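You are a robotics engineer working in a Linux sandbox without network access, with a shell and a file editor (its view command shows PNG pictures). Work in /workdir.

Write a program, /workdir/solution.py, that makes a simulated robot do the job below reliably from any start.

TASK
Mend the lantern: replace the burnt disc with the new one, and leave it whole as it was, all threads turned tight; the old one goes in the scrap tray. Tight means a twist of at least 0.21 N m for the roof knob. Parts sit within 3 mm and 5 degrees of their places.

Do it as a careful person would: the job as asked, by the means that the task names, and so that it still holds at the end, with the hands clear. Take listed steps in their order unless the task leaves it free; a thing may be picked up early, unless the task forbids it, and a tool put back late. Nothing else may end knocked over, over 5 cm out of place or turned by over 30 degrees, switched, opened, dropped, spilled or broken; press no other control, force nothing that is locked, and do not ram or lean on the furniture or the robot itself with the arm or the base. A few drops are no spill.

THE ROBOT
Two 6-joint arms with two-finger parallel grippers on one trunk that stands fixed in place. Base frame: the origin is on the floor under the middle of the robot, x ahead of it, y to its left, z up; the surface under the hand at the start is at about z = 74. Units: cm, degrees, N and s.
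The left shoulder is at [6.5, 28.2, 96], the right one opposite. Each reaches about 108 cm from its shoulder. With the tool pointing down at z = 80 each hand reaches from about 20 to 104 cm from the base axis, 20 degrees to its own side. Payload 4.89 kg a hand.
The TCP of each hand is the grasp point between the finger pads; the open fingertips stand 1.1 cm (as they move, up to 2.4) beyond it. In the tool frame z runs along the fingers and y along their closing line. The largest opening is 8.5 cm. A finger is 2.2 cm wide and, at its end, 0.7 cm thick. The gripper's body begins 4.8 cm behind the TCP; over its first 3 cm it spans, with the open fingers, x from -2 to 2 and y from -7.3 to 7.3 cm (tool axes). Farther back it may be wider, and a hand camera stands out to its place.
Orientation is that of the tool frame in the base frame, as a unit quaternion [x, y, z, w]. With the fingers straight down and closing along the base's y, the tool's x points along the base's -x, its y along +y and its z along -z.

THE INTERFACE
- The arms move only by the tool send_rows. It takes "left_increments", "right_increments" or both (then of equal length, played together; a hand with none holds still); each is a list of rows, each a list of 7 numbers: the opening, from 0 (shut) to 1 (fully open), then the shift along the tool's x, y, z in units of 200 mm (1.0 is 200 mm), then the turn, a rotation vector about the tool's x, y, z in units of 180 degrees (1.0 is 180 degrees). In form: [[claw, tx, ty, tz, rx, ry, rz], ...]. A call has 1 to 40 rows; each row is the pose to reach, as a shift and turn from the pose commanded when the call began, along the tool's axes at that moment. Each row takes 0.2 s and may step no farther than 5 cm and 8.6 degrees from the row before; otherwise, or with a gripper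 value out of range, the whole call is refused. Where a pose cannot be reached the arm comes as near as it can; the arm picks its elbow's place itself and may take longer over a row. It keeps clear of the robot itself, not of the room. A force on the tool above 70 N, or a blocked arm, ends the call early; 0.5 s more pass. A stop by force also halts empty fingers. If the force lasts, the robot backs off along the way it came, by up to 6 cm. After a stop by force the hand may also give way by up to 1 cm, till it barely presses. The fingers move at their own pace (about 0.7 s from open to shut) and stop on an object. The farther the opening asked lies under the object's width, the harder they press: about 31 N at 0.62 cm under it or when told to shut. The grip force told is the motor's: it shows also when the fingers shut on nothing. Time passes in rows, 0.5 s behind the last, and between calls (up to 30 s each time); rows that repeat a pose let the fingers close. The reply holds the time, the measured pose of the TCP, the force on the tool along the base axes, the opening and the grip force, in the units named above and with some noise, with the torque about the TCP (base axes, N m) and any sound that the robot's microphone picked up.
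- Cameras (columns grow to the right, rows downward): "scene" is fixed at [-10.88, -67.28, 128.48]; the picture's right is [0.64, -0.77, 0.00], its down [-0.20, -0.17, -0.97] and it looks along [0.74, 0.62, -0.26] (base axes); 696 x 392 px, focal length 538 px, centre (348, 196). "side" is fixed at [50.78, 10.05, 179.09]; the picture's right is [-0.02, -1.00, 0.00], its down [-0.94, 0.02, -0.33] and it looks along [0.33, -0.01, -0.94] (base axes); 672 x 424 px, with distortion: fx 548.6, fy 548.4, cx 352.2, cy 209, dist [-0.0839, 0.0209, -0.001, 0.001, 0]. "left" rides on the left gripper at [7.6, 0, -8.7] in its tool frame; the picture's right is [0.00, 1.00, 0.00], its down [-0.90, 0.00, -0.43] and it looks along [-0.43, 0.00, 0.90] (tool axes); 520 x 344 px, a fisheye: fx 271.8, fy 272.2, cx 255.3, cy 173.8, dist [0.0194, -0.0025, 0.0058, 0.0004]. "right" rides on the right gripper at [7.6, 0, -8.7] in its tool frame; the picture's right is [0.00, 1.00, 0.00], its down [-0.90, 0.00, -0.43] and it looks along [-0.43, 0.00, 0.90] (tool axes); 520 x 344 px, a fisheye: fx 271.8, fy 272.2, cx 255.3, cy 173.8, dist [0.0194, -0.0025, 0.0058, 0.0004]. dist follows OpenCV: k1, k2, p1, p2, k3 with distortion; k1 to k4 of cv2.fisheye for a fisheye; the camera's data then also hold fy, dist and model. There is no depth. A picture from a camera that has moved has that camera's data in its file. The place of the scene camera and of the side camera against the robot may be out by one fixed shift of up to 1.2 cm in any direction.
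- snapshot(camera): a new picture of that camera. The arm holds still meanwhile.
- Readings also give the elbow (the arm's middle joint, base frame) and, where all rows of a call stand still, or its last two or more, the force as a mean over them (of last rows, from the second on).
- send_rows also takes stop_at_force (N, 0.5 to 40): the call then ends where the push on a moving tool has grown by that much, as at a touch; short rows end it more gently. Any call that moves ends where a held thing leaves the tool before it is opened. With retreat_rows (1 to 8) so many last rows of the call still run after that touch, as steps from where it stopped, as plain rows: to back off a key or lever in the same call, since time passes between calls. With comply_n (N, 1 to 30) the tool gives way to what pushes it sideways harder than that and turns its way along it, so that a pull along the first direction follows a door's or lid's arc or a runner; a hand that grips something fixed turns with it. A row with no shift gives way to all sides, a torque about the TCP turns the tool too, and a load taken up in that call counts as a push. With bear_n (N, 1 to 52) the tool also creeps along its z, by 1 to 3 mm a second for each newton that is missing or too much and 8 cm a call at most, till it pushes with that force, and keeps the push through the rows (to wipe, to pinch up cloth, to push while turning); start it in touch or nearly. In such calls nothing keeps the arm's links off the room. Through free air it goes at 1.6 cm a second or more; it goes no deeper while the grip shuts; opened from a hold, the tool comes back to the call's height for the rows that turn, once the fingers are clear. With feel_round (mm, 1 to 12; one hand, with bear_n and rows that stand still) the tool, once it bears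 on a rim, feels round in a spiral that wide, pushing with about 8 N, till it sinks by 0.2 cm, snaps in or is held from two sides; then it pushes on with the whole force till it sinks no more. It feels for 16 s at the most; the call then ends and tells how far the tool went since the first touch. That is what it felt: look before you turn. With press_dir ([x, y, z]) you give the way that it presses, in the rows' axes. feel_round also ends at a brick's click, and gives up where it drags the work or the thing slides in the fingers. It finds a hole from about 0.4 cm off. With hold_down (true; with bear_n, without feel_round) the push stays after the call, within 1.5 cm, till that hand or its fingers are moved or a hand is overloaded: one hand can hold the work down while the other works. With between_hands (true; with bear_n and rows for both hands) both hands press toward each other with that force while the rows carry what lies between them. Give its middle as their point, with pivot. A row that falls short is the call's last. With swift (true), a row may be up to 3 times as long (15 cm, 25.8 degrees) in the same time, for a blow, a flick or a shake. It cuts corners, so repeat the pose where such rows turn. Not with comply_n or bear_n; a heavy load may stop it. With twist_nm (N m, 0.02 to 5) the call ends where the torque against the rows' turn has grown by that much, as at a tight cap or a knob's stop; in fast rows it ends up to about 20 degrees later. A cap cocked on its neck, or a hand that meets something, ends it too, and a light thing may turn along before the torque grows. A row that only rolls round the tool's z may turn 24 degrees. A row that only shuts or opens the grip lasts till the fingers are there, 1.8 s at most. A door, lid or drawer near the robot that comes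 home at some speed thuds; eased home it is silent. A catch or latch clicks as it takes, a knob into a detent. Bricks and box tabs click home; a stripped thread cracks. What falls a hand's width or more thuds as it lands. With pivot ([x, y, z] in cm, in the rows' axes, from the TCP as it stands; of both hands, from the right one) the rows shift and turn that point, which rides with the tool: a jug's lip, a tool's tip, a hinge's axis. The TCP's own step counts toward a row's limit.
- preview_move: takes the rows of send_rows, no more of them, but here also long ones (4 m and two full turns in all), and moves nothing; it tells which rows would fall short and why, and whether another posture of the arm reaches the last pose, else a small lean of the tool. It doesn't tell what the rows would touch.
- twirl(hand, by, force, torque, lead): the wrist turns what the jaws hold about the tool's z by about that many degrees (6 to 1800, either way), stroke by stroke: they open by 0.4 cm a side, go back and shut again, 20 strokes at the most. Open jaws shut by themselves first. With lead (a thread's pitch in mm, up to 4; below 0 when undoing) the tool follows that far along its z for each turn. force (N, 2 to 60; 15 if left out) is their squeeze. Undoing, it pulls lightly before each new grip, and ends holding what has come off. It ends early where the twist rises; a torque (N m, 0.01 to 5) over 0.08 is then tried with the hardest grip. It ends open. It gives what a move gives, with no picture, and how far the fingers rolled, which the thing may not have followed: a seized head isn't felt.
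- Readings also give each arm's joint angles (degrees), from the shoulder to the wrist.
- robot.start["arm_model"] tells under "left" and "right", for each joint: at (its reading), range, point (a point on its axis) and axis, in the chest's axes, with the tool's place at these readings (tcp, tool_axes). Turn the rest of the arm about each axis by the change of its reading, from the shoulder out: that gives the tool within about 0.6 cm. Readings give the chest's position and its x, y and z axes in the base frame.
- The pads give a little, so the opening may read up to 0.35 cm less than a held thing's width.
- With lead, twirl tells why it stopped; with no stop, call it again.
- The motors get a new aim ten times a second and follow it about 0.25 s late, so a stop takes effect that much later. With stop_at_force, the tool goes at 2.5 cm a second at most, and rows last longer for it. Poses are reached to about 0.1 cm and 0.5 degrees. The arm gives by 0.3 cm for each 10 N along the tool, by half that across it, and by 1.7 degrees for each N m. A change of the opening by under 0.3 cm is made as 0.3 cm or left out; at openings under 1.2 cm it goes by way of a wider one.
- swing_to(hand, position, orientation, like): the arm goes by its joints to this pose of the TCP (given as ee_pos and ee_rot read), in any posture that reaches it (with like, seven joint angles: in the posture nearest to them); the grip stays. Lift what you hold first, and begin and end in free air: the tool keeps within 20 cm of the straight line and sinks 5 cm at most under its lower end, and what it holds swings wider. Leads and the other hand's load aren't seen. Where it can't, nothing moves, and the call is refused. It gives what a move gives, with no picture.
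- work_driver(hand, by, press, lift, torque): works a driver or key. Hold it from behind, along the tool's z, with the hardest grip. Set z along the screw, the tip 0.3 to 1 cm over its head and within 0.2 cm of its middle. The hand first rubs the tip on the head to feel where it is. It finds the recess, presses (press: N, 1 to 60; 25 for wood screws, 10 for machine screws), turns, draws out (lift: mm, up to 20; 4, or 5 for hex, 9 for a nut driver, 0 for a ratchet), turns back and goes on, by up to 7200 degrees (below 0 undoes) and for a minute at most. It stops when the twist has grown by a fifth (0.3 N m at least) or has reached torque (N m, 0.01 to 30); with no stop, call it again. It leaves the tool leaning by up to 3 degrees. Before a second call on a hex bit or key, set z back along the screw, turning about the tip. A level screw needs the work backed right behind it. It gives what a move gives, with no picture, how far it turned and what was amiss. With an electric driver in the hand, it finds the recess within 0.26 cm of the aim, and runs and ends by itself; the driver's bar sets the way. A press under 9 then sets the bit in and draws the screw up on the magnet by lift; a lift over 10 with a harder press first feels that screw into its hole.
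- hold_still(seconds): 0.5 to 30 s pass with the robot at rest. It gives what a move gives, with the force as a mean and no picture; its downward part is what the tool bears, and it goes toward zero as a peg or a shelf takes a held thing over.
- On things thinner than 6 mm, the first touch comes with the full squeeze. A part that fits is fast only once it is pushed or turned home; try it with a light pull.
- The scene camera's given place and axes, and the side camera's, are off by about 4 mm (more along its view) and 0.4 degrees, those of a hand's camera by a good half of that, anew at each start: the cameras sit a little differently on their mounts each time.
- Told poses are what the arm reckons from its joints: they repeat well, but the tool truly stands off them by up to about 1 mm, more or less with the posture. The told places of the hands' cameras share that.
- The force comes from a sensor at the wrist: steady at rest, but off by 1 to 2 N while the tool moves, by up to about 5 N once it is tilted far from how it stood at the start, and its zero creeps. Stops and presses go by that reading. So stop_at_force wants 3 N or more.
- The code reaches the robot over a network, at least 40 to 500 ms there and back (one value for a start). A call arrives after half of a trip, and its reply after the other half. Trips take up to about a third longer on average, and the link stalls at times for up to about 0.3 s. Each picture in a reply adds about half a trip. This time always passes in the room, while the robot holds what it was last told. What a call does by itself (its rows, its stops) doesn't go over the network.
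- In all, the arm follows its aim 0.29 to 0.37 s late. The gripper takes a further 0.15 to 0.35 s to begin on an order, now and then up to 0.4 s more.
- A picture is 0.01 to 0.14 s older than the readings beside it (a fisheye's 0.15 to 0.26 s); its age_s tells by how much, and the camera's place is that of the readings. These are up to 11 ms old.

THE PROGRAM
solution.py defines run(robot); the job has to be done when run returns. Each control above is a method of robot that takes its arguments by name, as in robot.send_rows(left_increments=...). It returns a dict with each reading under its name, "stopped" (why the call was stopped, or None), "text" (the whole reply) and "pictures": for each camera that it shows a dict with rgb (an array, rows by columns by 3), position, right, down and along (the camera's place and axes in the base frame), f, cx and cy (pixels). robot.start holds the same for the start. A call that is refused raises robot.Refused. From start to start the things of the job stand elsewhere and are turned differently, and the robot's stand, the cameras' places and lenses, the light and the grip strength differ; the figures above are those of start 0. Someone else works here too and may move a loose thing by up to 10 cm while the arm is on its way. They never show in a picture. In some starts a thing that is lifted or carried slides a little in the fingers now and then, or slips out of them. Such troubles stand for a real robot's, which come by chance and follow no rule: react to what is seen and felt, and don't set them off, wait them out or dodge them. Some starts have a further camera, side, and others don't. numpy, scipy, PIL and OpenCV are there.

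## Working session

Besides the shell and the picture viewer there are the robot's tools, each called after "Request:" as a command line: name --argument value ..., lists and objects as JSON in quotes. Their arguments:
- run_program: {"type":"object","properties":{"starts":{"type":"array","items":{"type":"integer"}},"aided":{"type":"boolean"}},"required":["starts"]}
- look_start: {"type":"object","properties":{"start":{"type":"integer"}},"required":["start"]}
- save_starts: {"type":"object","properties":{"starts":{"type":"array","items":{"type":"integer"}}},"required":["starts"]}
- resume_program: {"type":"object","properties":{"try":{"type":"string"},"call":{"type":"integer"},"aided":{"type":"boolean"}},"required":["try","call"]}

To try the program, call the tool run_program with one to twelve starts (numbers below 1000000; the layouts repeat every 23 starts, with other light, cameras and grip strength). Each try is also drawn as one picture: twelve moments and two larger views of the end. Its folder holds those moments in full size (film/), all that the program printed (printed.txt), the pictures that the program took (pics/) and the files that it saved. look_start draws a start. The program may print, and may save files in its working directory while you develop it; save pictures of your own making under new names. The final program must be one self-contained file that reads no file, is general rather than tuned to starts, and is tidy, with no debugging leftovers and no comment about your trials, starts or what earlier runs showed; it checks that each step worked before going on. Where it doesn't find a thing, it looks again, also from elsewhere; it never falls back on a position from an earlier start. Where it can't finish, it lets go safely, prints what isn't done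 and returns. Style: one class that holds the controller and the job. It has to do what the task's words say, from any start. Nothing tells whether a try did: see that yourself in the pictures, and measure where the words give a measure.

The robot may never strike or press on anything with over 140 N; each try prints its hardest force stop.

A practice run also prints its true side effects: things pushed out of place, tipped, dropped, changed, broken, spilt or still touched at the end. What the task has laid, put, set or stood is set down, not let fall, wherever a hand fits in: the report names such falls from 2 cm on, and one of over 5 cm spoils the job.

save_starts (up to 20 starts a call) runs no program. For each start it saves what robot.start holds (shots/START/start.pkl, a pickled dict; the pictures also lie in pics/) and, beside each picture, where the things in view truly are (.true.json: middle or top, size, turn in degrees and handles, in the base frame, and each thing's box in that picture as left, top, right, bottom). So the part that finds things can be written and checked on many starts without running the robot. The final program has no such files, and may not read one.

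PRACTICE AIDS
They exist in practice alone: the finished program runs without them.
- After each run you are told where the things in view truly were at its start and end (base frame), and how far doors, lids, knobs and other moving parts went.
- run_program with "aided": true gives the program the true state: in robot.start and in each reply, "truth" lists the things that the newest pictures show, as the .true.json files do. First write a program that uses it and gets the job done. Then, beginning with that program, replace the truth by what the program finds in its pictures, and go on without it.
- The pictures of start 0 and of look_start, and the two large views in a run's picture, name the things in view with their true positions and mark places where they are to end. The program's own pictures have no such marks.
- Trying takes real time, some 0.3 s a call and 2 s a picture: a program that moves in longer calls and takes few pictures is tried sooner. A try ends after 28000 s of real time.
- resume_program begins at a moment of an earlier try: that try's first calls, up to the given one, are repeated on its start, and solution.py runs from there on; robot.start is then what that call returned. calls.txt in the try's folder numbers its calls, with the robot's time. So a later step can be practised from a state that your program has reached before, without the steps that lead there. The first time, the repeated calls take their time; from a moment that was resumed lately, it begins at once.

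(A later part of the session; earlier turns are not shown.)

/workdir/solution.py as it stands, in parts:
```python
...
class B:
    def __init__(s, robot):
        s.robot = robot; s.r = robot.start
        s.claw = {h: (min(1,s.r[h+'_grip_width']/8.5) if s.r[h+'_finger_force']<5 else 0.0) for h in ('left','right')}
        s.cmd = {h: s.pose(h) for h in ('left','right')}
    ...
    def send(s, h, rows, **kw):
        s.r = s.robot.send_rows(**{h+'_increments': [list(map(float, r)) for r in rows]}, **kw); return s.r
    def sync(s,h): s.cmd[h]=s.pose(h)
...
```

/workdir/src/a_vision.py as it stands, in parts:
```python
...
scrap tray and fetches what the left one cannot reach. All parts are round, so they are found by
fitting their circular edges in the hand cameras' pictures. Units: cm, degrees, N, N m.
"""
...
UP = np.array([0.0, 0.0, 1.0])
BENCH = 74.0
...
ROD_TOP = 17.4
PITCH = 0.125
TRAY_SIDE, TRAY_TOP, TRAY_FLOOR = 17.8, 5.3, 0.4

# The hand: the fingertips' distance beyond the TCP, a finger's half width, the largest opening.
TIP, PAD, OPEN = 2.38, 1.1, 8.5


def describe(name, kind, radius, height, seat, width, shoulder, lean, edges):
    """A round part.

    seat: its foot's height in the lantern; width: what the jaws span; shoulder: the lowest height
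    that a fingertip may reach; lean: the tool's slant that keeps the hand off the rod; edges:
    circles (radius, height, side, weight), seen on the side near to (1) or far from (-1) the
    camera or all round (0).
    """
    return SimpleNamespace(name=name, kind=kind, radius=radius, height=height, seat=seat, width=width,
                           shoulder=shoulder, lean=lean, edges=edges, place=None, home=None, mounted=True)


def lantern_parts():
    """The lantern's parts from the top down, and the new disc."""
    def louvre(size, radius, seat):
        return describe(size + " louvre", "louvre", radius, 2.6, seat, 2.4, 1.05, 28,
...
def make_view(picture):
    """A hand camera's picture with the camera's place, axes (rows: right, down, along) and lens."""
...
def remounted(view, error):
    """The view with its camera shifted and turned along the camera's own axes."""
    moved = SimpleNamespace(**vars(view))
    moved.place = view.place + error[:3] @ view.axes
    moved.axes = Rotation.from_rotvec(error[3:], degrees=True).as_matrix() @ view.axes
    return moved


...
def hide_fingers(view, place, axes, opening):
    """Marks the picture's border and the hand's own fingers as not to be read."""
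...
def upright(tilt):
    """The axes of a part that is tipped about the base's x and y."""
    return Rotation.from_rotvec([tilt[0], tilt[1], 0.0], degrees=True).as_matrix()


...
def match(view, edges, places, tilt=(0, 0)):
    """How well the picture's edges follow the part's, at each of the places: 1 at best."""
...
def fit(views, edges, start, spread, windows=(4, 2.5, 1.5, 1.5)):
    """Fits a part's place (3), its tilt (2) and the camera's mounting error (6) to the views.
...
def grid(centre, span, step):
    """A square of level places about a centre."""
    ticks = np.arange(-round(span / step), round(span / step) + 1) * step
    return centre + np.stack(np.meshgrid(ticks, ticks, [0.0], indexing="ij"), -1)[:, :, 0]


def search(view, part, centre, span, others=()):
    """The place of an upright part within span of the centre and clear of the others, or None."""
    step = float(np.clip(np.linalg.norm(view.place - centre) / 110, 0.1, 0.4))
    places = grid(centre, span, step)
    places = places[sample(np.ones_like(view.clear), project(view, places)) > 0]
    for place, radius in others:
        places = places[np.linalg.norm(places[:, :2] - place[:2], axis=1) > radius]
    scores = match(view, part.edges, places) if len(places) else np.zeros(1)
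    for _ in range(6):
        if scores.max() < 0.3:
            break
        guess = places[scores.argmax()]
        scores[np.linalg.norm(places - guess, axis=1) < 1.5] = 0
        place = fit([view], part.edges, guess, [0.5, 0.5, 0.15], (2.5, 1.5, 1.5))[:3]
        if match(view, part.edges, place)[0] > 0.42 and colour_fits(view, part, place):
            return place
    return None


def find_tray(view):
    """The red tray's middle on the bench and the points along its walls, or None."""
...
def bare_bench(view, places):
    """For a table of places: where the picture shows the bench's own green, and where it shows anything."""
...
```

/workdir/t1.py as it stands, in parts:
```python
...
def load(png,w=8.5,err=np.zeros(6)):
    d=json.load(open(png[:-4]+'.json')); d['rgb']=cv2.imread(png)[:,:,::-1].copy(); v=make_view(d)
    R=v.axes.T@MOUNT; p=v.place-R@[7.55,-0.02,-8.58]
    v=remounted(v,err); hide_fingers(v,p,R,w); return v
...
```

```bash
cd /workdir && python3 - <<'E'
import re
s=open('src/a_vision.py').read()
s=s.replace('''# The hand: the fingertips' distance beyond the TCP, a finger's half width, the largest opening.
TIP, PAD, OPEN = 2.38, 1.1, 8.5
''','''# The hand: the fingertips' distance beyond the TCP, a finger's half width, the largest opening.
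TIP, PAD, OPEN = 2.38, 1.1, 8.5
# Balls that cover fingers, gripper and camera: x, y, z in the tool frame, and radius.
HAND = np.array([(0, side * y, z, radius) for side in (-1, 1)
                 for y, z, radius in ((1.5, 0.9, 1.6), (3.8, -1.5, 2.0), (4.3, -6.0, 2.9))]
                + [(0, 0, -6, 3), (-1.5, 0, -11, 4.8), (0, 0, -17, 4.8), (8.3, 0, -9.4, 2.4), (5, 0, -11, 2.5)])
# The arms: their base joints, and the lengths of tool, wrist link, wrist offset and stretched arm.
BASES = {"left": np.array([6.0, 42.0, 96.0]), "right": np.array([6.0, -42.0, 96.0])}
TOOL, WRIST_LINK, WRIST_OFFSET, ARM = 24.2, 10.0, 13.3, 81.7

# Where the hands wait, the spot that both reach well, and the spots from which the bench is searched.
REST = {"left": np.array([52.0, 48.0, 110.0]), "right": np.array([52.0, -45.0, 110.0])}
MIDDLE = np.array([66.0, 0.0, BENCH])
STATIONS = [np.array([x, y, BENCH]) for x, y in
            ((66, 48), (70, 14), (84, -20), (88, 12), (62, -22), (84, 50), (62, 75), (80, -45), (86, 72))]

# The room kept in free air, the knob's turn in one stroke of the wrist, and its final twist.
MARGIN, STROKE, TIGHT = 2.0, 310.0, 0.33
''')
s=s.replace('''    return SimpleNamespace(name=name, kind=kind, radius=radius, height=height, seat=seat, width=width,
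                           shoulder=shoulder, lean=lean, edges=edges, place=None, home=None, mounted=True)''','''    return SimpleNamespace(name=name, kind=kind, radius=radius, height=height, seat=seat, width=width,
                           shoulder=shoulder, lean=lean, edges=edges, place=None, mounted=kind != "new",
                           lost=False, offset=None, up=None)''')
s=s.replace('''def search(view, part, centre, span, others=()):
    """The place of an upright part within span of the centre and clear of the others, or None."""''','''def search(view, part, centre, span, least, others=()):
    """The place of an upright part within span of the centre and clear of the others, or None.

    least is the poorest match that is accepted.
    """''')
s=s.replace("match(view, part.edges, place)[0] > 0.42 and","match(view, part.edges, place)[0] > least and")
open('src/a_vision.py','w').write(s)
E
cat > src/b_job.py <<'E'


def tool(yaw, lean=0.0):
    """The axes of a tool that points down, turned by yaw and with its fingers leaning ahead."""
    return Rotation.from_euler("ZY", [yaw, -lean], degrees=True).as_matrix() @ np.diag([-1.0, 1.0, -1.0])


def heading(hand, point):
    """The direction of an arm whose wrist is over the point."""
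    x, y, _ = point - BASES[hand]
    return np.degrees(np.arctan2(y, x) + np.sign(BASES[hand][1]) * np.arcsin(WRIST_OFFSET / np.hypot(x, y)))


def arm_shape(hand, place, axes):
    """Balls that cover hand and wrist at a pose, and how far the arm is from the ends of its reach."""
    wrist = place - TOOL * axes[:, 2]
    across = tool(heading(hand, wrist))[:, 1]
    link = np.cross(axes[:, 2], across)
    joint = wrist - WRIST_LINK * link / np.linalg.norm(link)
    forearm = joint + np.sign(BASES[hand][1]) * WRIST_OFFSET * across
    balls = np.vstack([np.c_[place + HAND[:, :3] @ axes.T, HAND[:, 3]],
                       np.c_[[wrist, joint, (joint + forearm) / 2, forearm], [6.0] * 4]])
    stretch = np.linalg.norm(forearm - BASES[hand])
    return balls, min(ARM - stretch, stretch - 25)


def between(start, end, step, turn):
    """Poses from after the start to the end, no more than step and turn apart."""
    rotation = Rotation.from_matrix(start[1].T @ end[1]).as_rotvec()
    count = np.ceil(max(np.linalg.norm(end[0] - start[0]) / step, np.degrees(np.linalg.norm(rotation)) / turn, 1))
    return [(start[0] + (end[0] - start[0]) * t, start[1] @ Rotation.from_rotvec(rotation * t).as_matrix())
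            for t in np.arange(1, count + 1) / count]


def grasp_offset(part, axes):
    """Where the middle of an upright part's foot lies in the tool frame when it is gripped well.

    The globe is pinched by its wall, the others by their hubs, as low as the fingertips may go.
    """
    slant = -axes[2, 0]
    pad = np.array([0.9 * slant, -6.0 if part.kind == "globe" else 0.0, TIP])
    return pad - (part.shoulder + 0.15 + (PAD - pad[0]) * slant) * axes[2]


def need(condition, trouble):
    """Breaks off the present step unless the condition holds."""
    if not condition:
        raise RuntimeError(trouble)


class LanternRepair:
    """Controls the robot, one hand at a time, and does the job."""

    def __init__(self, robot):
        self.robot, self.reading = robot, robot.start
        self.hand, self.held = "left", None
        self.aim = {hand: self.pose(hand) for hand in BASES}
        self.claw = dict.fromkeys(BASES, 1.0)
        self.mounting = {hand: np.zeros(6) for hand in BASES}
        self.parts = lantern_parts()
        self.knob, self.roof, self.globe, *_, self.burnt, self.new = self.parts
        self.rod = self.tray = None
        self.cells = grid(np.array([75.0, 20.0, BENCH]), 70, 1.0)
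        self.bare = np.zeros(self.cells.shape[:2], bool)

    # Moving

    def pose(self, hand=None):
        """A hand's measured place and axes."""
        hand = hand or self.hand
        return np.array(self.reading[hand + "_ee_pos"]), Rotation.from_quat(self.reading[hand + "_ee_rot"]).as_matrix()

    def width(self):
        return self.reading[self.hand + "_grip_width"]

    def send(self, poses, **options):
        """Takes the working hand through the poses; tells why it stopped, if it did."""
        place, axes = self.aim[self.hand]
        rows = [[float(value) for value in (self.claw[self.hand], *((there - place) @ axes / 20),
                                            *(Rotation.from_matrix(axes.T @ turned).as_rotvec() / np.pi))]
                for there, turned in poses]
        self.reading = self.robot.send_rows(**{self.hand + "_increments": rows}, **options)
        stopped = self.reading["stopped"]
        if stopped and "row's line" in stopped:
            way = poses[-1][0] - place
            self.aim[self.hand] = place + way * ((self.pose()[0] - place) @ way) / (way @ way), axes
        else:
            self.aim[self.hand] = self.pose() if stopped or "bear_n" in options else poses[-1]
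        if self.held and self.width() < self.held.width - 0.3:
            part, self.held = self.held, None
            part.lost = True
            raise RuntimeError(f"the {part.name} slipped out of the fingers")
        return stopped

    def move(self, *corners):
        """Goes through free air in straight lines, and trues up the aim by where the hand arrived."""
        poses = []
        for start, end in zip([self.aim[self.hand], *corners], corners):
            poses += between(start, end, 3.0, 8.0) + [end]
        for first in range(0, len(poses), 40):
            stopped = self.send(poses[first:first + 40])
            need(not stopped, f"a move was stopped: {stopped}")
        (place, axes), measured = self.aim[self.hand], self.pose()
        halfway = Rotation.from_matrix([axes, measured[1]]).mean().as_matrix()
        self.aim[self.hand] = measured if np.linalg.norm(measured[0] - place) > 0.15 else (
            (place + measured[0]) / 2, halfway)

    def probe(self, place, force):
        """Goes slowly to a place, unless the push grows by this force first; tells if it did."""
        start = self.aim[self.hand]
        step = max(0.25, np.linalg.norm(place - start[0]) / 39)
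        return bool(self.send(between(start, (place, start[1]), step, 8.0), stop_at_force=force))

    def roll(self, turn, rise=0.0, **options):
        """Rolls an upright tool anticlockwise, after setting the fingers; tells if it was stopped."""
        place, axes = self.aim[self.hand]
        poses = [(place - rise * t * axes[:, 2], axes @ Rotation.from_euler("z", -turn * t, degrees=True).as_matrix())
                 for t in np.linspace(0, 1, int(abs(turn) / 23) + 2)]
        return bool(self.send(poses + poses[-1:], **options))

    def grip(self, opening):
        self.claw[self.hand] = opening / OPEN
        self.send([self.aim[self.hand]])

    def things(self, without=None):
        """What stands on the bench, as upright cylinders: x, y, top, radius."""
        shapes = [(*part.place + part.height * UP, part.radius) for part in self.parts
                  if part.place is not None and part is not without and part is not self.held]
        if self.rod is not None:
            shapes += [(*self.rod + top * UP, radius) for top, radius in ((ROD_TOP, 0.4), (5.0, 7.0), (3.0, 12.0))]
        if self.tray:
            shapes += [(x, y, BENCH + TRAY_TOP, 0.7) for x, y in self.tray.walls]
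        return np.reshape(shapes, (-1, 4))

    def room(self, hand, place, axes, without=None):
        """The least gap between the things on the bench and a hand with its load, and its spare reach."""
        balls, spare = arm_shape(hand, place, axes)
        spread = np.zeros(len(balls))
        if self.held:
            balls = np.vstack([balls, [*place + axes @ self.held.offset, 0.0]])
            spread = np.append(spread, self.held.radius)
        things = self.things(without)[:, None]
        beside = np.linalg.norm(balls[:, :2] - things[..., :2], axis=2) - things[..., 3] - spread
        above = balls[:, 2] - things[..., 2]
        return (np.hypot(np.maximum(beside, 0), np.maximum(above, 0)) - balls[:, 3]).min(initial=50), spare

    def travel(self, place, axes):
        """Goes up, across and down to a pose, no higher than it takes to clear all things."""
        start = self.aim[self.hand]
        for level in min(start[0][2], place[2]) + np.arange(0, 40, 1.0):
            first, last = ((np.append(p[:2], max(p[2], level)), a) for p, a in (start, (place, axes)))
            if all(self.room(self.hand, *pose)[0] >= MARGIN for pose in [first] + between(first, last, 1.5, 8.0)):
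                break
        corners = [first] * int(level > start[0][2]) + [last] * int(level > place[2])
        self.move(*corners, (place, axes))

    def use(self, hand):
        """Makes this the working hand, after sending the other one to rest."""
        if hand != self.hand:
            self.rest()
            self.hand = hand

    def rest(self):
        self.travel(REST[self.hand], tool(heading(self.hand, REST[self.hand])))

    # Looking

    def look(self):
        """A picture from the working hand's camera."""
        view = make_view(self.robot.snapshot(camera=self.hand)["pictures"][self.hand])
        view = remounted(view, self.mounting[self.hand])
        hide_fingers(view, *self.pose(), self.width())
        return view

    def look_at(self, point, distance, turn=0.0):
        """A picture of a point from as straight above as a hand can get."""
        choices = [(hand, tool(heading(hand, point) + turn, lean)) for lean in (0, 12, 24, 36)
                   for hand in sorted(BASES, key=lambda hand: hand != self.hand)]
        choices.sort(key=lambda choice: choice[1][2, 2] + 0.12 * (choice[0] != self.hand))
        for hand, axes in choices:
            place = point - distance * axes[:, 2]
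            gap, spare = self.room(hand, place, axes)
            if gap > MARGIN and spare > 1.5:
                self.use(hand)
                self.travel(place, axes)
                self.grip(OPEN)
                return self.look()
        raise RuntimeError("no hand gets a view of the place")

    def spot_in(self, view, part, centre, span):
        """The place of a part on the bench in this view, away from the other known things."""
        others = [(other.place, other.radius + part.radius - 1.5) for other in self.parts
                  if other is not part and other.place is not None and not other.lost]
        return search(view, part, np.append(centre[:2], BENCH), span, 0.66, others)

    def survey(self):
        """Finds lantern, new disc and tray, and maps the bare bench."""
        for number, station in enumerate(STATIONS):
            view = self.look_at(station, 36)
            self.bare |= bare_bench(view, self.cells)[0]
            if self.rod is None:
                roof = search(view, self.roof, station + self.roof.seat * UP, 30, 0.6)
                if roof is not None and search(view, self.knob, roof + self.roof.height * UP, 1.5, 0.3) is not None:
                    self.set_rod(roof)
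            if self.new.place is None:
                self.new.place = self.spot_in(view, self.new, station, 30)
            self.tray = find_tray(view) or self.tray
            if number >= 2 and self.rod is not None and self.new.place is not None and self.tray:
                return
        need(self.rod is not None, "the lantern was not found")
        need(self.new.place is not None, "the new disc was not found")

    def set_rod(self, place):
        self.rod = np.append(place[:2], BENCH)
        for part in self.parts:
            if part.mounted:
                part.place = self.rod + part.seat * UP

    def calibrate(self):
        """Finds the rod and the left camera's true mounting from views of the roof from several sides."""
        self.use("left")
        self.mounting["left"], views = np.zeros(6), []
        for turn, lean, back, height in ((-100, 0, 0, 24), (100, 0, 0, 24), (0, 25, 9, 26), (0, 0, 0, 24.5)):
            yaw = heading("left", self.rod) + turn
            self.travel(self.rod + height * UP + back * tool(yaw)[:, 0], tool(yaw, lean))
            views.append(self.look())
            if len(views) == 1:
                roof = search(views[0], self.roof, self.roof.place, 2.0, 0.4)
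                need(roof is not None, "the roof is not where it was seen")
                self.set_rod(roof)
        edges = self.roof.edges[:2] + [(radius, height + self.roof.height, side, weight)
                                       for radius, height, side, weight in self.knob.edges]
        state = fit(views, edges, self.roof.place, [0.5, 0.5, 0.03, 0, 0] + [0.3] * 3 + [0.3] * 3,
                    (10, 7, 4, 2.5, 1.5, 1.5))
        need(min(match(remounted(view, state[5:]), edges, state[:3])[0] for view in views) > 0.4,
             "the views of the roof do not agree")
        self.mounting["left"] = state[5:]
        self.set_rod(state[:3])

    def find(self, part):
        """Looks for a part: on the rod if it was lost, else about its last place, then all over the bench."""
        if part.lost:
            self.use("left")
            view = self.look_at(self.rod + 10 * UP, 17)
            place = search(view, part, self.rod + part.seat * UP, 0.6, 0.6)
            part.mounted = place is not None
            if part.mounted:
                part.place, part.lost = self.rod + part.seat * UP, False
                return
        last = np.append(part.place[:2], BENCH)
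        for point in [last] + sorted(STATIONS, key=lambda station: np.linalg.norm(station - last)):
            place = self.spot_in(self.look_at(point, 27 if point is last else 36), part, point, 30)
            if place is not None:
                part.place, part.lost = np.append(place[:2], BENCH), False
                return
        raise RuntimeError(f"the {part.name} was not found")

    def locate_tray(self):
        """Looks for the tray from above, about its last place and then all over the bench."""
        for point in [self.tray.place] * bool(self.tray) + STATIONS:
            tray = find_tray(self.look_at(point, 32))
            if tray and np.linalg.norm(tray.place - point) > 6:
                self.tray = tray
                tray = find_tray(self.look_at(tray.place, 32))
            if tray:
                self.tray = tray
                return
        raise RuntimeError("the scrap tray was not found")

    # Handling

    def lantern_axes(self, part):
        """The tool's axes for a part on the lantern."""
        return tool(heading("left", self.rod) + 90 * (part.kind == "globe"), part.lean)

    def stance(self, hand, part, place, leans):
        """The best axes for a hand to grip a part at a place on the bench, or None."""
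        choices = []
        for lean, turn in product(leans, range(-75, 76, 15)):
            yaw = heading(hand, self.rod) + 90 * (part.kind == "globe") + turn
            axes = tool(yaw, lean)
            there = place - axes @ grasp_offset(part, axes)
            gap, spare = self.room(hand, there, axes, part)
            spare = min(spare, arm_shape(hand, there + 12 * UP, axes)[1])
            if gap > 0.8 and spare > 1.0 and abs(yaw - heading(hand, there)) < 150:
                choices.append((min(gap, 2.5) + min(spare, 2.5) - 0.01 * abs(turn) - 0.02 * lean, axes))
        return max(choices, key=lambda choice: choice[0])[1] if choices else None

    def take(self, part, axes):
        """Grips a part where it stands and lifts it clear."""
        offset = grasp_offset(part, axes)
        opening = part.width + (1.6 if part.kind == "globe" else 1.9)
        there = part.place - axes @ offset
        if part.mounted:
            top = BENCH + ROD_TOP + MARGIN + TIP + 0.5
            self.travel(np.append(there[:2], max(top, there[2] + 4.5)), axes)
            self.grip(opening)
        else:
            self.travel(there + 4.5 * UP, axes)
            self.grip(opening)
            seen = search(self.look(), part, part.place, 1.5, 0.42)
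            need(seen is not None, f"the {part.name} is no longer where it was seen")
            part.place = np.append(seen[:2], part.place[2])
            there = part.place - axes @ offset
        self.probe(there, 6)
        need(self.pose()[0][2] < there[2] + 0.3, f"the fingers met something over the {part.name}")
        self.grip(0)
        if abs(self.width() - part.width) > 0.3:
            self.grip(opening)
            part.lost = True
            raise RuntimeError(f"the fingers did not get the {part.name}")
        self.held, part.offset, part.up = part, offset, axes[2]
        if part.kind != "knob" or not part.mounted:
            self.lift()

    def lift(self):
        """Raises the held part off the bench, or off the rod."""
        part, (place, axes) = self.held, self.aim[self.hand]
        foot = place + axes @ part.offset
        on_rod = np.linalg.norm((foot - self.rod)[:2]) < 2
        rise = BENCH + ROD_TOP + MARGIN + 0.3 - foot[2] if on_rod else 3.0
        need(rise < 0 or not self.probe(place + rise * UP, 15), f"the {part.name} does not come away")
        part.mounted = False

    def align(self, foot, axes):
        """Carries the held part over a place, and sees how it sits in the fingers by now."""
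        part = self.held
        self.travel(foot - axes @ part.offset, axes)
        view, (place, axes) = self.look(), self.pose()
        seen = fit([view], part.edges, place + axes @ part.offset, [0.3, 0.3, 0.2, 2, 2], (8, 5, 3, 1.5, 1.5))
        offset = (seen[:3] - place) @ axes
        if part.kind != "globe":
            offset[1] = 0.0
        part.offset, part.up = offset, upright(seen[3:5])[:, 2] @ axes

    def foot(self):
        """Where the middle of the held part's foot is."""
        place, axes = self.pose()
        return place + axes @ self.held.offset

    def lower(self, foot, force=4):
        """Lowers the held part till it stands; tells how far over the given place it ended."""
        axes = self.aim[self.hand][1]
        self.probe(foot - 0.7 * UP - axes @ self.held.offset, force)
        return self.foot()[2] - foot[2]

    def release(self, place):
        """Lets go of the part that stands at this place, and draws the fingers off it."""
        part, self.held = self.held, None
        part.place = place
        self.grip(part.width + 1.7)
        there, axes = self.aim[self.hand]
        clear = BENCH + ROD_TOP + MARGIN + TIP + 0.5 if part.mounted else 0
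        self.move((np.append(there[:2], max(there[2] + 4.5, clear)), axes))

    def set_down(self, place, axes, height=2.5):
        """Stands the held part at a place, coming down from this height over it."""
        self.align(place + height * UP, axes)
        need(abs(self.lower(place)) < 0.65, f"the {self.held.name} did not come to stand where it should")
        self.release(np.append(self.foot()[:2], place[2]))

    def park(self, near):
        """Stands the held part on a free patch of the bench, close to the given place."""
        part = self.held
        lean = np.degrees(np.arccos(np.clip(-part.up[2], -1, 1)))
        free = cv2.distanceTransform(cv2.medianBlur(self.bare.astype(np.uint8), 5), cv2.DIST_L2, 5)
        for x, y, _, radius in self.things():
            free = np.minimum(free, np.hypot(self.cells[..., 0] - x, self.cells[..., 1] - y) - radius)
        for spot in sorted(self.cells[free > part.radius + 5], key=lambda spot: np.linalg.norm(spot - near)):
            axes = self.stance(self.hand, part, spot, [lean])
            if axes is not None:
                return self.set_down(spot, axes)
        raise RuntimeError(f"there is no room for the {part.name}")

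    def fetch(self, hand, part, lean):
        """Takes a part from the bench, after shifting it to the middle if this hand cannot get at it."""
        self.find(part)
        if self.stance(hand, part, part.place, [lean]) is None:
            ways = [(helper, self.stance(helper, part, part.place, (0, 10, 20, 30, 40))) for helper in BASES]
            ways = [way for way in ways if way[1] is not None]
            need(ways, f"no hand gets at the {part.name}")
            self.use(ways[0][0])
            self.take(part, ways[0][1])
            self.park(MIDDLE)
        axes = self.stance(hand, part, part.place, [lean])
        need(axes is not None, f"the {hand} hand does not get at the {part.name}")
        self.use(hand)
        self.take(part, axes)

    def feel(self):
        """Feels round for the rod with the held part's hole."""
        axes = self.aim[self.hand][1]
        self.send([self.aim[self.hand]] * 3, bear_n=8, feel_round=6, press_dir=[float(v) for v in -axes[2]])

    # The knob

    def pull_test(self):
        """Whether the gripped knob is held by its thread."""
        place, axes = self.aim[self.hand]
        holds = self.probe(place + 1.0 * UP, 5)
        if holds:
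            self.send([(place, axes)] * 2)
        return holds

    def unscrew(self):
        """Undoes the knob stroke by stroke, and ends holding it."""
        self.take(self.knob, tool(heading("left", self.rod) - STROKE / 2))
        for _ in range(16):
            self.held = None
            self.claw["left"] = 0.0
            self.roll(STROKE, STROKE / 360 * PITCH)
            need(abs(self.width() - self.knob.width) < 0.3, "the fingers lost the knob")
            self.knob.place = self.knob.place + STROKE / 360 * PITCH * UP
            if not self.pull_test():
                self.held = self.knob
                self.lift()
                self.roll(-STROKE / 2)
                return
            self.claw["left"] = (self.knob.width + 1.5) / OPEN
            self.roll(-STROKE)
        raise RuntimeError("the knob does not come off")

    def screw(self):
        """Starts the held knob on its thread and runs it down."""
        self.align(self.rod + (ROD_TOP + MARGIN + 0.2) * UP, tool(heading("left", self.rod) + STROKE / 2))
        if self.lower(self.rod + (ROD_TOP - 0.2) * UP) > 0.15:
            self.feel()
        self.roll(-STROKE, bear_n=4, twist_nm=0.15)
        need(self.pull_test(), "the knob did not take its thread")
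        self.knob.place, self.knob.mounted, self.held = self.foot(), True, None
        for _ in range(14):
            self.claw["left"] = (self.knob.width + 1.5) / OPEN
            self.roll(STROKE)
            self.claw["left"] = 0.0
            if self.roll(-STROKE, -STROKE / 360 * PITCH, twist_nm=0.12):
                return
        raise RuntimeError("the knob does not draw down")

    def tighten(self):
        self.reading = self.robot.twirl(hand="left", by=360, force=30, lead=10 * PITCH, torque=TIGHT)
        self.aim["left"], self.claw["left"] = self.pose(), self.width() / OPEN
        need("torque asked" in (self.reading["stopped"] or ""), "the knob did not get tight")

    # The job

    def remove(self, part):
        """Takes a part off the lantern and parks it."""
        if part.lost:
            self.find(part)
        if part.mounted:
            self.use("left")
            if part is self.knob:
                self.unscrew()
            else:
                self.take(part, self.lantern_axes(part))
            self.park(MIDDLE if part is self.burnt else self.rod + [-10, 24, 0])

    def install(self, part):
        """Puts a part in its place on the lantern."""
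        if part.lost:
            self.find(part)
        if part.mounted:
            self.use("left")
            self.take(part, self.lantern_axes(part))
        else:
            self.fetch("left", part, part.lean)
        seat = self.rod + part.seat * UP
        if part is self.knob:
            self.screw()
            self.tighten()
            self.held = part
        else:
            self.align(self.rod + (ROD_TOP + MARGIN + 0.2) * UP, self.lantern_axes(part))
            target = seat
            for _ in range(4):
                if self.lower(target, 5) < 0.35:
                    break
                self.feel()
                target = np.append(self.foot()[:2], seat[2])
            need(self.foot()[2] < seat[2] + 0.35, f"the {part.name} does not go down to its seat")
        part.mounted = True
        self.release(seat)
        self.check_seat(part)

    def check_seat(self, part):
        view = self.look()
        return fit([view], part.edges, part.place, [0.3, 0.3, 0.3, 2, 2])

    def scrap(self, part):
        """Lays a part in the tray."""
        if part.lost:
            self.find(part)
        self.locate_tray()
        floor = self.tray.place + TRAY_FLOOR * UP
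        ways = [(hand, lean, self.stance(hand, part, floor, [lean])) for lean in (0, 8, 16, 24) for hand in BASES]
        ways = [way for way in ways if way[2] is not None]
        need(ways, "no hand gets into the tray")
        hand, lean, axes = ways[0]
        self.fetch(hand, part, lean)
        self.set_down(floor, axes, TRAY_TOP + MARGIN)
        need(search(self.look_at(floor, 30), part, floor, 2.5, 0.4) is not None, f"the {part.name} is not in the tray")

    def recover(self):
        """Gets the working hand empty and clear after a step has been broken off."""
        if self.held:
            self.lift()
            self.park(self.foot())
        else:
            self.grip(max(self.width(), 4.3))
            place, axes = self.aim[self.hand]
            self.move((place + 3 * UP, axes))

    def attempt(self, step, *parts):
        """Does a step, with fresh tries after any trouble."""
        for _ in range(4):
            try:
                return step(*parts)
            except RuntimeError as trouble:
                print(f"{trouble}; trying again")
                self.recover()
        raise RuntimeError("the step failed again and again")

    def steps(self):
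        old = self.parts[:-1]
        return ([(self.survey,), (self.calibrate,)] + [(self.remove, part) for part in old]
                + [(self.install, part) for part in [self.new] + old[-2::-1]] + [(self.scrap, self.burnt)])

    def run(self):
        self.use("right")
        self.use("left")
        for step in self.steps():
            self.attempt(*step)
        self.rest()


def run(robot):
    LanternRepair(robot).run()
E
cat > src/z_dev.py <<'E'


# ---------------------------------------------------------------- development harness
import pickle as _pk, functools as _ft, time as _tm, traceback as _tb, base64 as _b64, zlib as _zl
np.set_printoptions(precision=2, suppress=True, linewidth=200)
_NAMES = {'knob': 'roof knob', 'roof': 'lantern roof', 'globe': 'lantern globe'}
class _Robot:
    def __init__(s, robot, n0=0):
        s.r, s.start, s.Refused, s.n, s.truth, s.t, s.log = robot, robot.start, robot.Refused, n0, {}, 0, []
        s.see(robot.start)
    def see(s, rep):
        s.t = rep.get('time_s', s.t)
        for t in rep.get('truth', []) or []: s.truth[t['name']] = dict(t, n=s.n)
    def __getattr__(s, name):
        def call(**kw):
            rep = getattr(s.r, name)(**kw); s.n += 1; s.see(rep)
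            s.log.append((s.n, name, kw, {k: v for k, v in rep.items() if k != 'pictures'}))
            extra = [l for l in rep['text'].split('\n') if not l.startswith(('left', 'right', 'chest', 'time', 'stopped in', 'taken', 'truth'))]
            if name != 'snapshot' and (extra or (rep.get('stopped') and "row's line" not in rep['stopped'])): print(f'      !{s.n} {name}', (rep.get('stopped') or '')[:170], extra)
            return rep
        return call
def _fmt(a):
    if isinstance(a, SimpleNamespace): return getattr(a, 'name', 'view')
    if isinstance(a, np.ndarray) and a.shape == (3, 3): return 'yaw%.0f/lean%.0f' % (np.degrees(np.arctan2(-a[0, 1], a[1, 1])), np.degrees(np.arccos(np.clip(-a[2, 2], -1, 1))))
    if isinstance(a, float): return '%.2f' % a
    if callable(a): return a.__name__
    return str(a)
_depth = [0]
def _true(job, part):
    t = job.robot.truth.get(_NAMES.get(part.name, part.name))
    return '' if not t or t['n'] < job.robot.n - 1 else f"TRUE {t['centre'][:2]} foot {t['foot_top_z'][0]} zc-h/2 {t['centre'][2]-part.height/2:.2f} yaw {t['yaw']} tilt {t['tilt']}"
def _wrap(name, after=None, before=True):
    f = getattr(LanternRepair, name, None)
    if f is None: return
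    @_ft.wraps(f)
    def g(job, *a, **k):
        head = '  ' * _depth[0] + f"{name}({', '.join(map(_fmt, a))})"
        if before: print(f'{job.robot.n:4d} {job.robot.t:6.1f} {head} [{job.hand}]')
        _depth[0] += 1
        try: out = f(job, *a, **k)
        finally: _depth[0] -= 1
        if after: print(f'{job.robot.n:4d} {job.robot.t:6.1f} {head} ->', after(job, out, *a))
        return out
    setattr(LanternRepair, name, g)
def _state(j, *a):
    r, h = j.reading, j.hand
    return f"{_fmt(a[0])[:20]} at {j.pose()[0]} F {r[h+'_force']} Tz {r[h+'_wrist_torque'][2]} w {j.width()}"
for _n in ('remove', 'install', 'scrap', 'take', 'park', 'fetch', 'recover', 'unscrew', 'screw'): _wrap(_n)
_wrap('survey', lambda j, o: f"rod {j.rod} new {j.new.place} tray {j.tray and j.tray.place} {_true(j, j.new)}")
_wrap('calibrate', lambda j, o: f"rod {j.rod} mount {j.mounting['left']} {_true(j, j.roof)}")
_wrap('find', lambda j, o, p: f"{p.place} mounted {p.mounted} {_true(j, p)}")
_wrap('locate_tray', lambda j, o: f"{j.tray.place} {j.robot.truth.get('scrap tray')}", False)
_wrap('align', lambda j, o, *a: f"foot {j.foot()} d_offset {j.held.offset - grasp_offset(j.held, j.aim[j.hand][1])} up {np.degrees(j.pose()[1] @ j.held.up)[:2]} {_true(j, j.held)}", False)
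_wrap('check_seat', lambda j, o, p: f"{o if o is None else np.r_[o[:3] - p.place, o[3:5]]} {_true(j, p)}", False)
for _n in ('probe', 'lower', 'feel', 'roll', 'tighten'): _wrap(_n, _state, False)
_wrap('grip', lambda j, o, w: _state(j, '') if w == 0 else '', False)
_search = search
def search(view, part, centre, span, *a, **k):
    t = _tm.process_time(); out = _search(view, part, centre, span, *a, **k)
    print(' ' * 12 + '  ' * _depth[0] + f"search {part.name} near {centre} -> {out} {'' if out is None else match(view, part.edges, out)} ({_tm.process_time()-t:.1f}s)")
    return out
_attempt = LanternRepair.attempt
def _att(job, step, *parts):
    _saved.append((job.robot.n, _pk.dumps({k: v for k, v in vars(job).items() if k not in ('robot', 'cells', 'reading')})))
    return _attempt(job, step, *parts)
LanternRepair.attempt = _att
_saved = []
RESUME = None
def run(robot):
    r = _Robot(robot, RESUME[1] if RESUME else 0); job = LanternRepair(r)
    try:
        if RESUME:
            vars(job).update(_pk.loads(_zl.decompress(_b64.b64decode(RESUME[2]))))
            if 'left_ee_pos' not in robot.start: job.reading = r.hold_still(seconds=0.5)
            steps = job.steps()[RESUME[0]:RESUME[3]]
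            for step in steps: job.attempt(*step)
        else:
            job.run()
    except Exception:
        print(_tb.format_exc())
    finally:
        _pk.dump((_saved, r.log), open('log.pkl', 'wb'))
E
cat > build.py <<'E'
"""build.py final | dev [run step [last]]"""
import sys,pickle,zlib,base64
s=open('src/a_vision.py').read()+open('src/b_job.py').read()
if sys.argv[1]!='final':
    d=open('src/z_dev.py').read()
    if len(sys.argv)>2:
        saved,_=pickle.load(open(f'runs/{sys.argv[2]}/log.pkl','rb')); k=int(sys.argv[3]); n,st=saved[k]
        last=int(sys.argv[4]) if len(sys.argv)>4 else None
        d=d.replace('RESUME = None',f'RESUME = ({k},{n},{base64.b64encode(zlib.compress(st))!r},{last})'); print('resume at call',n)
    s+=d
open('solution.py','w').write(s)
E
python3 build.py dev && python3 -c "import solution" && cat > t3.py <<'E'
# offline check of stances for the new disc and the tray in all saved layouts
import json,glob,pickle,solution as S,numpy as np
from types import SimpleNamespace as N
for s in range(20):
    th={}
    for f in glob.glob(f'shots/{s}/pics/*.true.json'):
        for t in json.load(open(f))['things']: th[t['name']]=t
    j=S.LanternRepair(N(start=pickle.load(open(f'shots/{s}/start.pkl','rb'))))
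    for p in j.parts: p.mounted=False
    j.set_rod(np.array(th['lantern roof']['centre'])); j.new.place=np.r_[th['new disc']['centre'][:2],74]
    c=np.array(th['scrap tray']['top'][:2]); cs=c+8.9*np.array([[1,1],[1,-1],[-1,-1],[-1,1]])
    j.tray=N(place=np.r_[c,74],walls=np.array([a+(b-a)*t for a,b in zip(cs,np.roll(cs,1,0)) for t in np.arange(0,1,1/8)]))
    a=j.stance('left',j.new,j.new.place,[37])
    o=None if a is None else (S._fmt(a),np.round(j.room('left',j.new.place-a@S.grasp_offset(j.new,a),a,j.new),1))
    w=[(h,S._fmt(x)) for lean in (0,8,16,24) for h in S.BASES for x in [j.stance(h,j.burnt,j.tray.place+[0,0,.4],[lean])] if x is not None]
    print(s,j.rod,j.new.place,o,w)
E
python3 t3.py
```

```text
0 [86. 25. 74.] [83.5  6.6 74. ] ('yaw27/lean37', array([ 2.3, 15.2])) [('right', 'yaw33/lean0'), ('right', 'yaw33/lean8'), ('right', 'yaw33/lean16'), ('right', 'yaw3/lean24')]
1 [86. 20. 74.] [63.7 18.1 74. ] ('yaw-6/lean37', array([ 9. , 13.3])) [('right', 'yaw30/lean0'), ('right', 'yaw30/lean8'), ('right', 'yaw45/lean16'), ('right', 'yaw15/lean24')]
2 [86. 20. 74.] [68.4 13.5 74. ] ('yaw-6/lean37', array([ 5. , 19.7])) [('right', 'yaw30/lean0'), ('right', 'yaw30/lean8'), ('right', 'yaw45/lean16'), ('right', 'yaw15/lean24')]
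3 [86. 20. 74.] [73.3  5.8 74. ] ('yaw-6/lean37', array([ 3.6, 28. ])) [('right', 'yaw30/lean0'), ('right', 'yaw30/lean8'), ('right', 'yaw45/lean16'), ('right', 'yaw15/lean24')]
4 [86. 15. 74.] [92.6 -5.1 74. ] ('yaw-10/lean37', array([3. , 6.6])) [('right', 'yaw28/lean0'), ('right', 'yaw28/lean8'), ('right', 'yaw43/lean16'), ('right', 'yaw-2/lean24')]
5 [86. 15. 74.] [90.8 -1.2 74. ] None [('right', 'yaw28/lean0'), ('right', 'yaw28/lean8'), ('right', 'yaw43/lean16'), ('right', 'yaw-2/lean24')]
6 [86. 25. 74.] [97.7  7.1 74. ] ('yaw12/lean37', array([3.2, 5.4])) [('right', 'yaw33/lean0'), ('right', 'yaw33/lean8'), ('right', 'yaw33/lean16'), ('right', 'yaw3/lean24')]
7 [86. 20. 74.] [76.6  0.3 74. ] ('yaw-6/lean37', array([ 5.2, 22.8])) [('right', 'yaw30/lean0'), ('right', 'yaw30/lean8'), ('right', 'yaw45/lean16'), ('right', 'yaw15/lean24')]
8 [86. 15. 74.] [67.   2.7 74. ] ('yaw-10/lean37', array([ 7.9, 24.3])) [('right', 'yaw28/lean0'), ('right', 'yaw28/lean8'), ('right', 'yaw43/lean16'), ('right', 'yaw-2/lean24')]
9 [86. 30. 74.] [84.8 10.2 74. ] ('yaw1/lean37', array([ 2.5, 19.9])) [('right', 'yaw35/lean8'), ('right', 'yaw35/lean16'), ('left', 'yaw-14/lean24'), ('right', 'yaw5/lean24')]
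10 [86. 20. 74.] [79.6  4.3 74. ] ('yaw24/lean37', array([ 2.4, 17.9])) [('right', 'yaw30/lean0'), ('right', 'yaw30/lean8'), ('right', 'yaw45/lean16'), ('right', 'yaw15/lean24')]
11 [86. 10. 74.] [64.6  2.2 74. ] ('yaw-13/lean37', array([ 8.8, 22.3])) [('right', 'yaw25/lean0'), ('right', 'yaw25/lean8'), ('right', 'yaw40/lean16'), ('right', 'yaw-5/lean24')]
12 [86. 20. 74.] [73.1  1.8 74. ] ('yaw-6/lean37', array([ 6.3, 26.5])) [('right', 'yaw30/lean0'), ('right', 'yaw30/lean8'), ('right', 'yaw45/lean16'), ('right', 'yaw15/lean24')]
13 [86. 25. 74.] [89.   6.1 74. ] ('yaw12/lean37', array([ 1.8, 12.8])) [('right', 'yaw33/lean0'), ('right', 'yaw33/lean8'), ('right', 'yaw33/lean16'), ('right', 'yaw3/lean24')]
14 [86. 20. 74.] [72.7  8.2 74. ] ('yaw-6/lean37', array([ 2.9, 26.2])) [('right', 'yaw30/lean0'), ('right', 'yaw30/lean8'), ('right', 'yaw45/lean16'), ('right', 'yaw15/lean24')]
15 [86. 20. 74.] [88.9  1.3 74. ] ('yaw24/lean37', array([2.2, 8.4])) [('right', 'yaw30/lean0'), ('right', 'yaw30/lean8'), ('right', 'yaw45/lean16'), ('right', 'yaw15/lean24')]
16 [86. 20. 74.] [66.1  7.9 74. ] ('yaw-6/lean37', array([ 8.9, 20.8])) [('right', 'yaw30/lean0'), ('right', 'yaw30/lean8'), ('right', 'yaw45/lean16'), ('right', 'yaw15/lean24')]
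17 [86. 10. 74.] [70.1 -9.1 74. ] ('yaw-13/lean37', array([ 8.6, 22.6])) [('right', 'yaw25/lean0'), ('right', 'yaw25/lean8'), ('right', 'yaw40/lean16'), ('right', 'yaw-5/lean24')]
18 [86. 20. 74.] [76.6 -0.5 74. ] ('yaw-6/lean37', array([ 5.9, 22.3])) [('right', 'yaw30/lean0'), ('right', 'yaw30/lean8'), ('right', 'yaw45/lean16'), ('right', 'yaw15/lean24')]
19 [86. 20. 74.] [86.6  0.1 74. ] ('yaw-6/lean37', array([ 2.1, 14.2])) [('right', 'yaw30/lean0'), ('right', 'yaw30/lean8'), ('right', 'yaw45/lean16'), ('right', 'yaw15/lean24')]
```

Request:
run_program --starts '[0]' --aided true

```text
start 0: the program ran to its end; ended at 719 s after 261 calls; force stops 0; side effects: none; picture: runs/010_start0/film.png
truly, at the start (base frame, cm): new disc middle [83.5, 6.6, 74.9], turned -160.0 degrees; large louvre middle [86.0, 25.0, 81.1], turned -90.0 degrees; medium louvre middle [86.0, 25.0, 83.7], turned -90.0 degrees; small louvre middle [86.0, 25.0, 86.3], turned -90.0 degrees; lantern globe middle [86.0, 25.0, 83.0], turned -90.0 degrees; lantern roof middle [86.0, 25.0, 89.1], turned -90.0 degrees; roof knob middle [86.0, 25.0, 91.5], turned -90.0 degrees; burnt disc middle [86.0, 25.0, 78.9], turned -90.0 degrees; scrap tray top [91.0, -13.5, 74.4], turned -90.0 degrees
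truly, at the end (base frame, cm): new disc middle [86.0, 25.0, 78.9], turned -160.0 degrees; large louvre middle [86.1, 25.0, 81.1], turned -90.0 degrees; medium louvre middle [86.1, 25.1, 83.7], turned -90.0 degrees; small louvre middle [86.1, 25.0, 86.3], turned -90.0 degrees; lantern globe middle [86.1, 25.0, 83.0], turned -90.0 degrees; lantern roof middle [86.0, 24.9, 89.1], turned -90.0 degrees; roof knob middle [86.0, 25.0, 91.5], turned -72.0 degrees; burnt disc middle [91.5, -13.4, 75.3], turned -90.0 degrees; scrap tray top [91.0, -13.5, 74.4], turned -90.0 degrees
se at [86.04 25.15 93.06] F [3.3, 1.6, 0.9] Tz 0.03 w 2.96
 234  636.4     roll(310.00) -> False at [85.99 25.17 93.05] F [0.3, -0.3, 0.2] Tz 0.0 w 4.6
      !235 send_rows stopped in row 16 (left hand): the torque grew by the amount asked; the commanded pose is now the measured one []
 235  641.4     roll(-310.00, -0.11) -> True at [86.   25.13 92.96] F [0.6, -0.3, -0.1] Tz -0.12 w 2.96
      !236 twirl the twist at the wrist rose to the torque asked for ['fingers rolled: 8.0', 'strokes: 2', 'stopped: the twist at the wrist rose to the torque asked for']
 236  664.6   tighten() -> None at [85.98 25.12 92.97] F [0.2, 0.0, 0.0] Tz -0.01 w 4.47
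 237  666.2   grip(4.80) -> 
 239  667.5   check_seat(knob) -> [-0.01 -0.01  0.05  0.05 -0.29] TRUE [86.0, 25.0] foot 90.4 zc-h/2 90.40 yaw -72.0 tilt 0
 239  667.5 scrap(burnt disc) [left]
 241  672.5     grip(8.50) -> 
 242  672.5   locate_tray() -> [ 91.3  -13.53  74.  ] {'name': 'scrap tray', 'centre': [91.0, -13.5, 76.7], 'size': [18.0, 18.0, 5.5], 'yaw': -90.0, 'tilt': 0, 'foot_top_z': [74.0, 79.5], 'n': 242}
 242  672.5   fetch(right, burnt disc, 8) [left]
 242  672.5     find(burnt disc) [left]
 244  675.8       grip(8.50) -> 
                  search burnt disc near [66.    0.03 74.  ] -> [66.03 -0.   74.11] [0.93] (0.5s)
 245  675.8     find(burnt disc) -> [66.03 -0.   74.  ] mounted False TRUE [66.0, -0.1] foot 74.0 zc-h/2 74.00 yaw -90.0 tilt 0
 246  680.8     take(burnt disc, yaw33/lean8) [right]
 248  687.1       grip(4.50) -> 
                  search burnt disc near [66.03 -0.   74.  ] -> [65.76 -0.1  74.45] [0.9] (0.0s)
 250  691.8       probe([65.58 -0.21 76.96], 6) -> False at [65.6  -0.2  77.01] F [-0.3, 0.9, -1.3] Tz 0.03 w 4.52
 251  693.1       grip(0) ->  at [65.6  -0.2  77.01] F [-0.9, 1.1, -1.0] Tz 0.04 w 2.52
 252  696.3       probe([65.58 -0.21 79.96], 15) -> False at [65.53 -0.3  79.99] F [-0.1, 0.4, -2.2] Tz 0.01 w 2.52
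 254  700.2   align([ 91.3  -13.53  81.7 ], yaw33/lean8) -> foot [ 91.23 -13.6   82.14] d_offset [-0.   0.  -0.4] up [-0.24 -0.07] TRUE [91.4, -13.5] foot 81.6 zc-h/2 81.70 yaw -90.0 tilt 0
 255  707.5     probe([ 91.17 -13.62  76.27], 4) -> True at [ 91.15 -13.67  77.44] F [-0.3, 1.0, 0.0] Tz -0.01 w 2.52
 255  707.5   lower([ 91.3  -13.53  74.4 ]) -> 0.47 at [ 91.15 -13.67  77.44] F [-0.3, 1.0, 0.0] Tz -0.01 w 2.52
 256  708.8   grip(4.30) -> 
 259  714.4   grip(8.50) -> 
              search burnt disc near [ 91.3  -13.53  74.4 ] -> [ 91.28 -13.43  74.66] [0.93] (0.0s)
```

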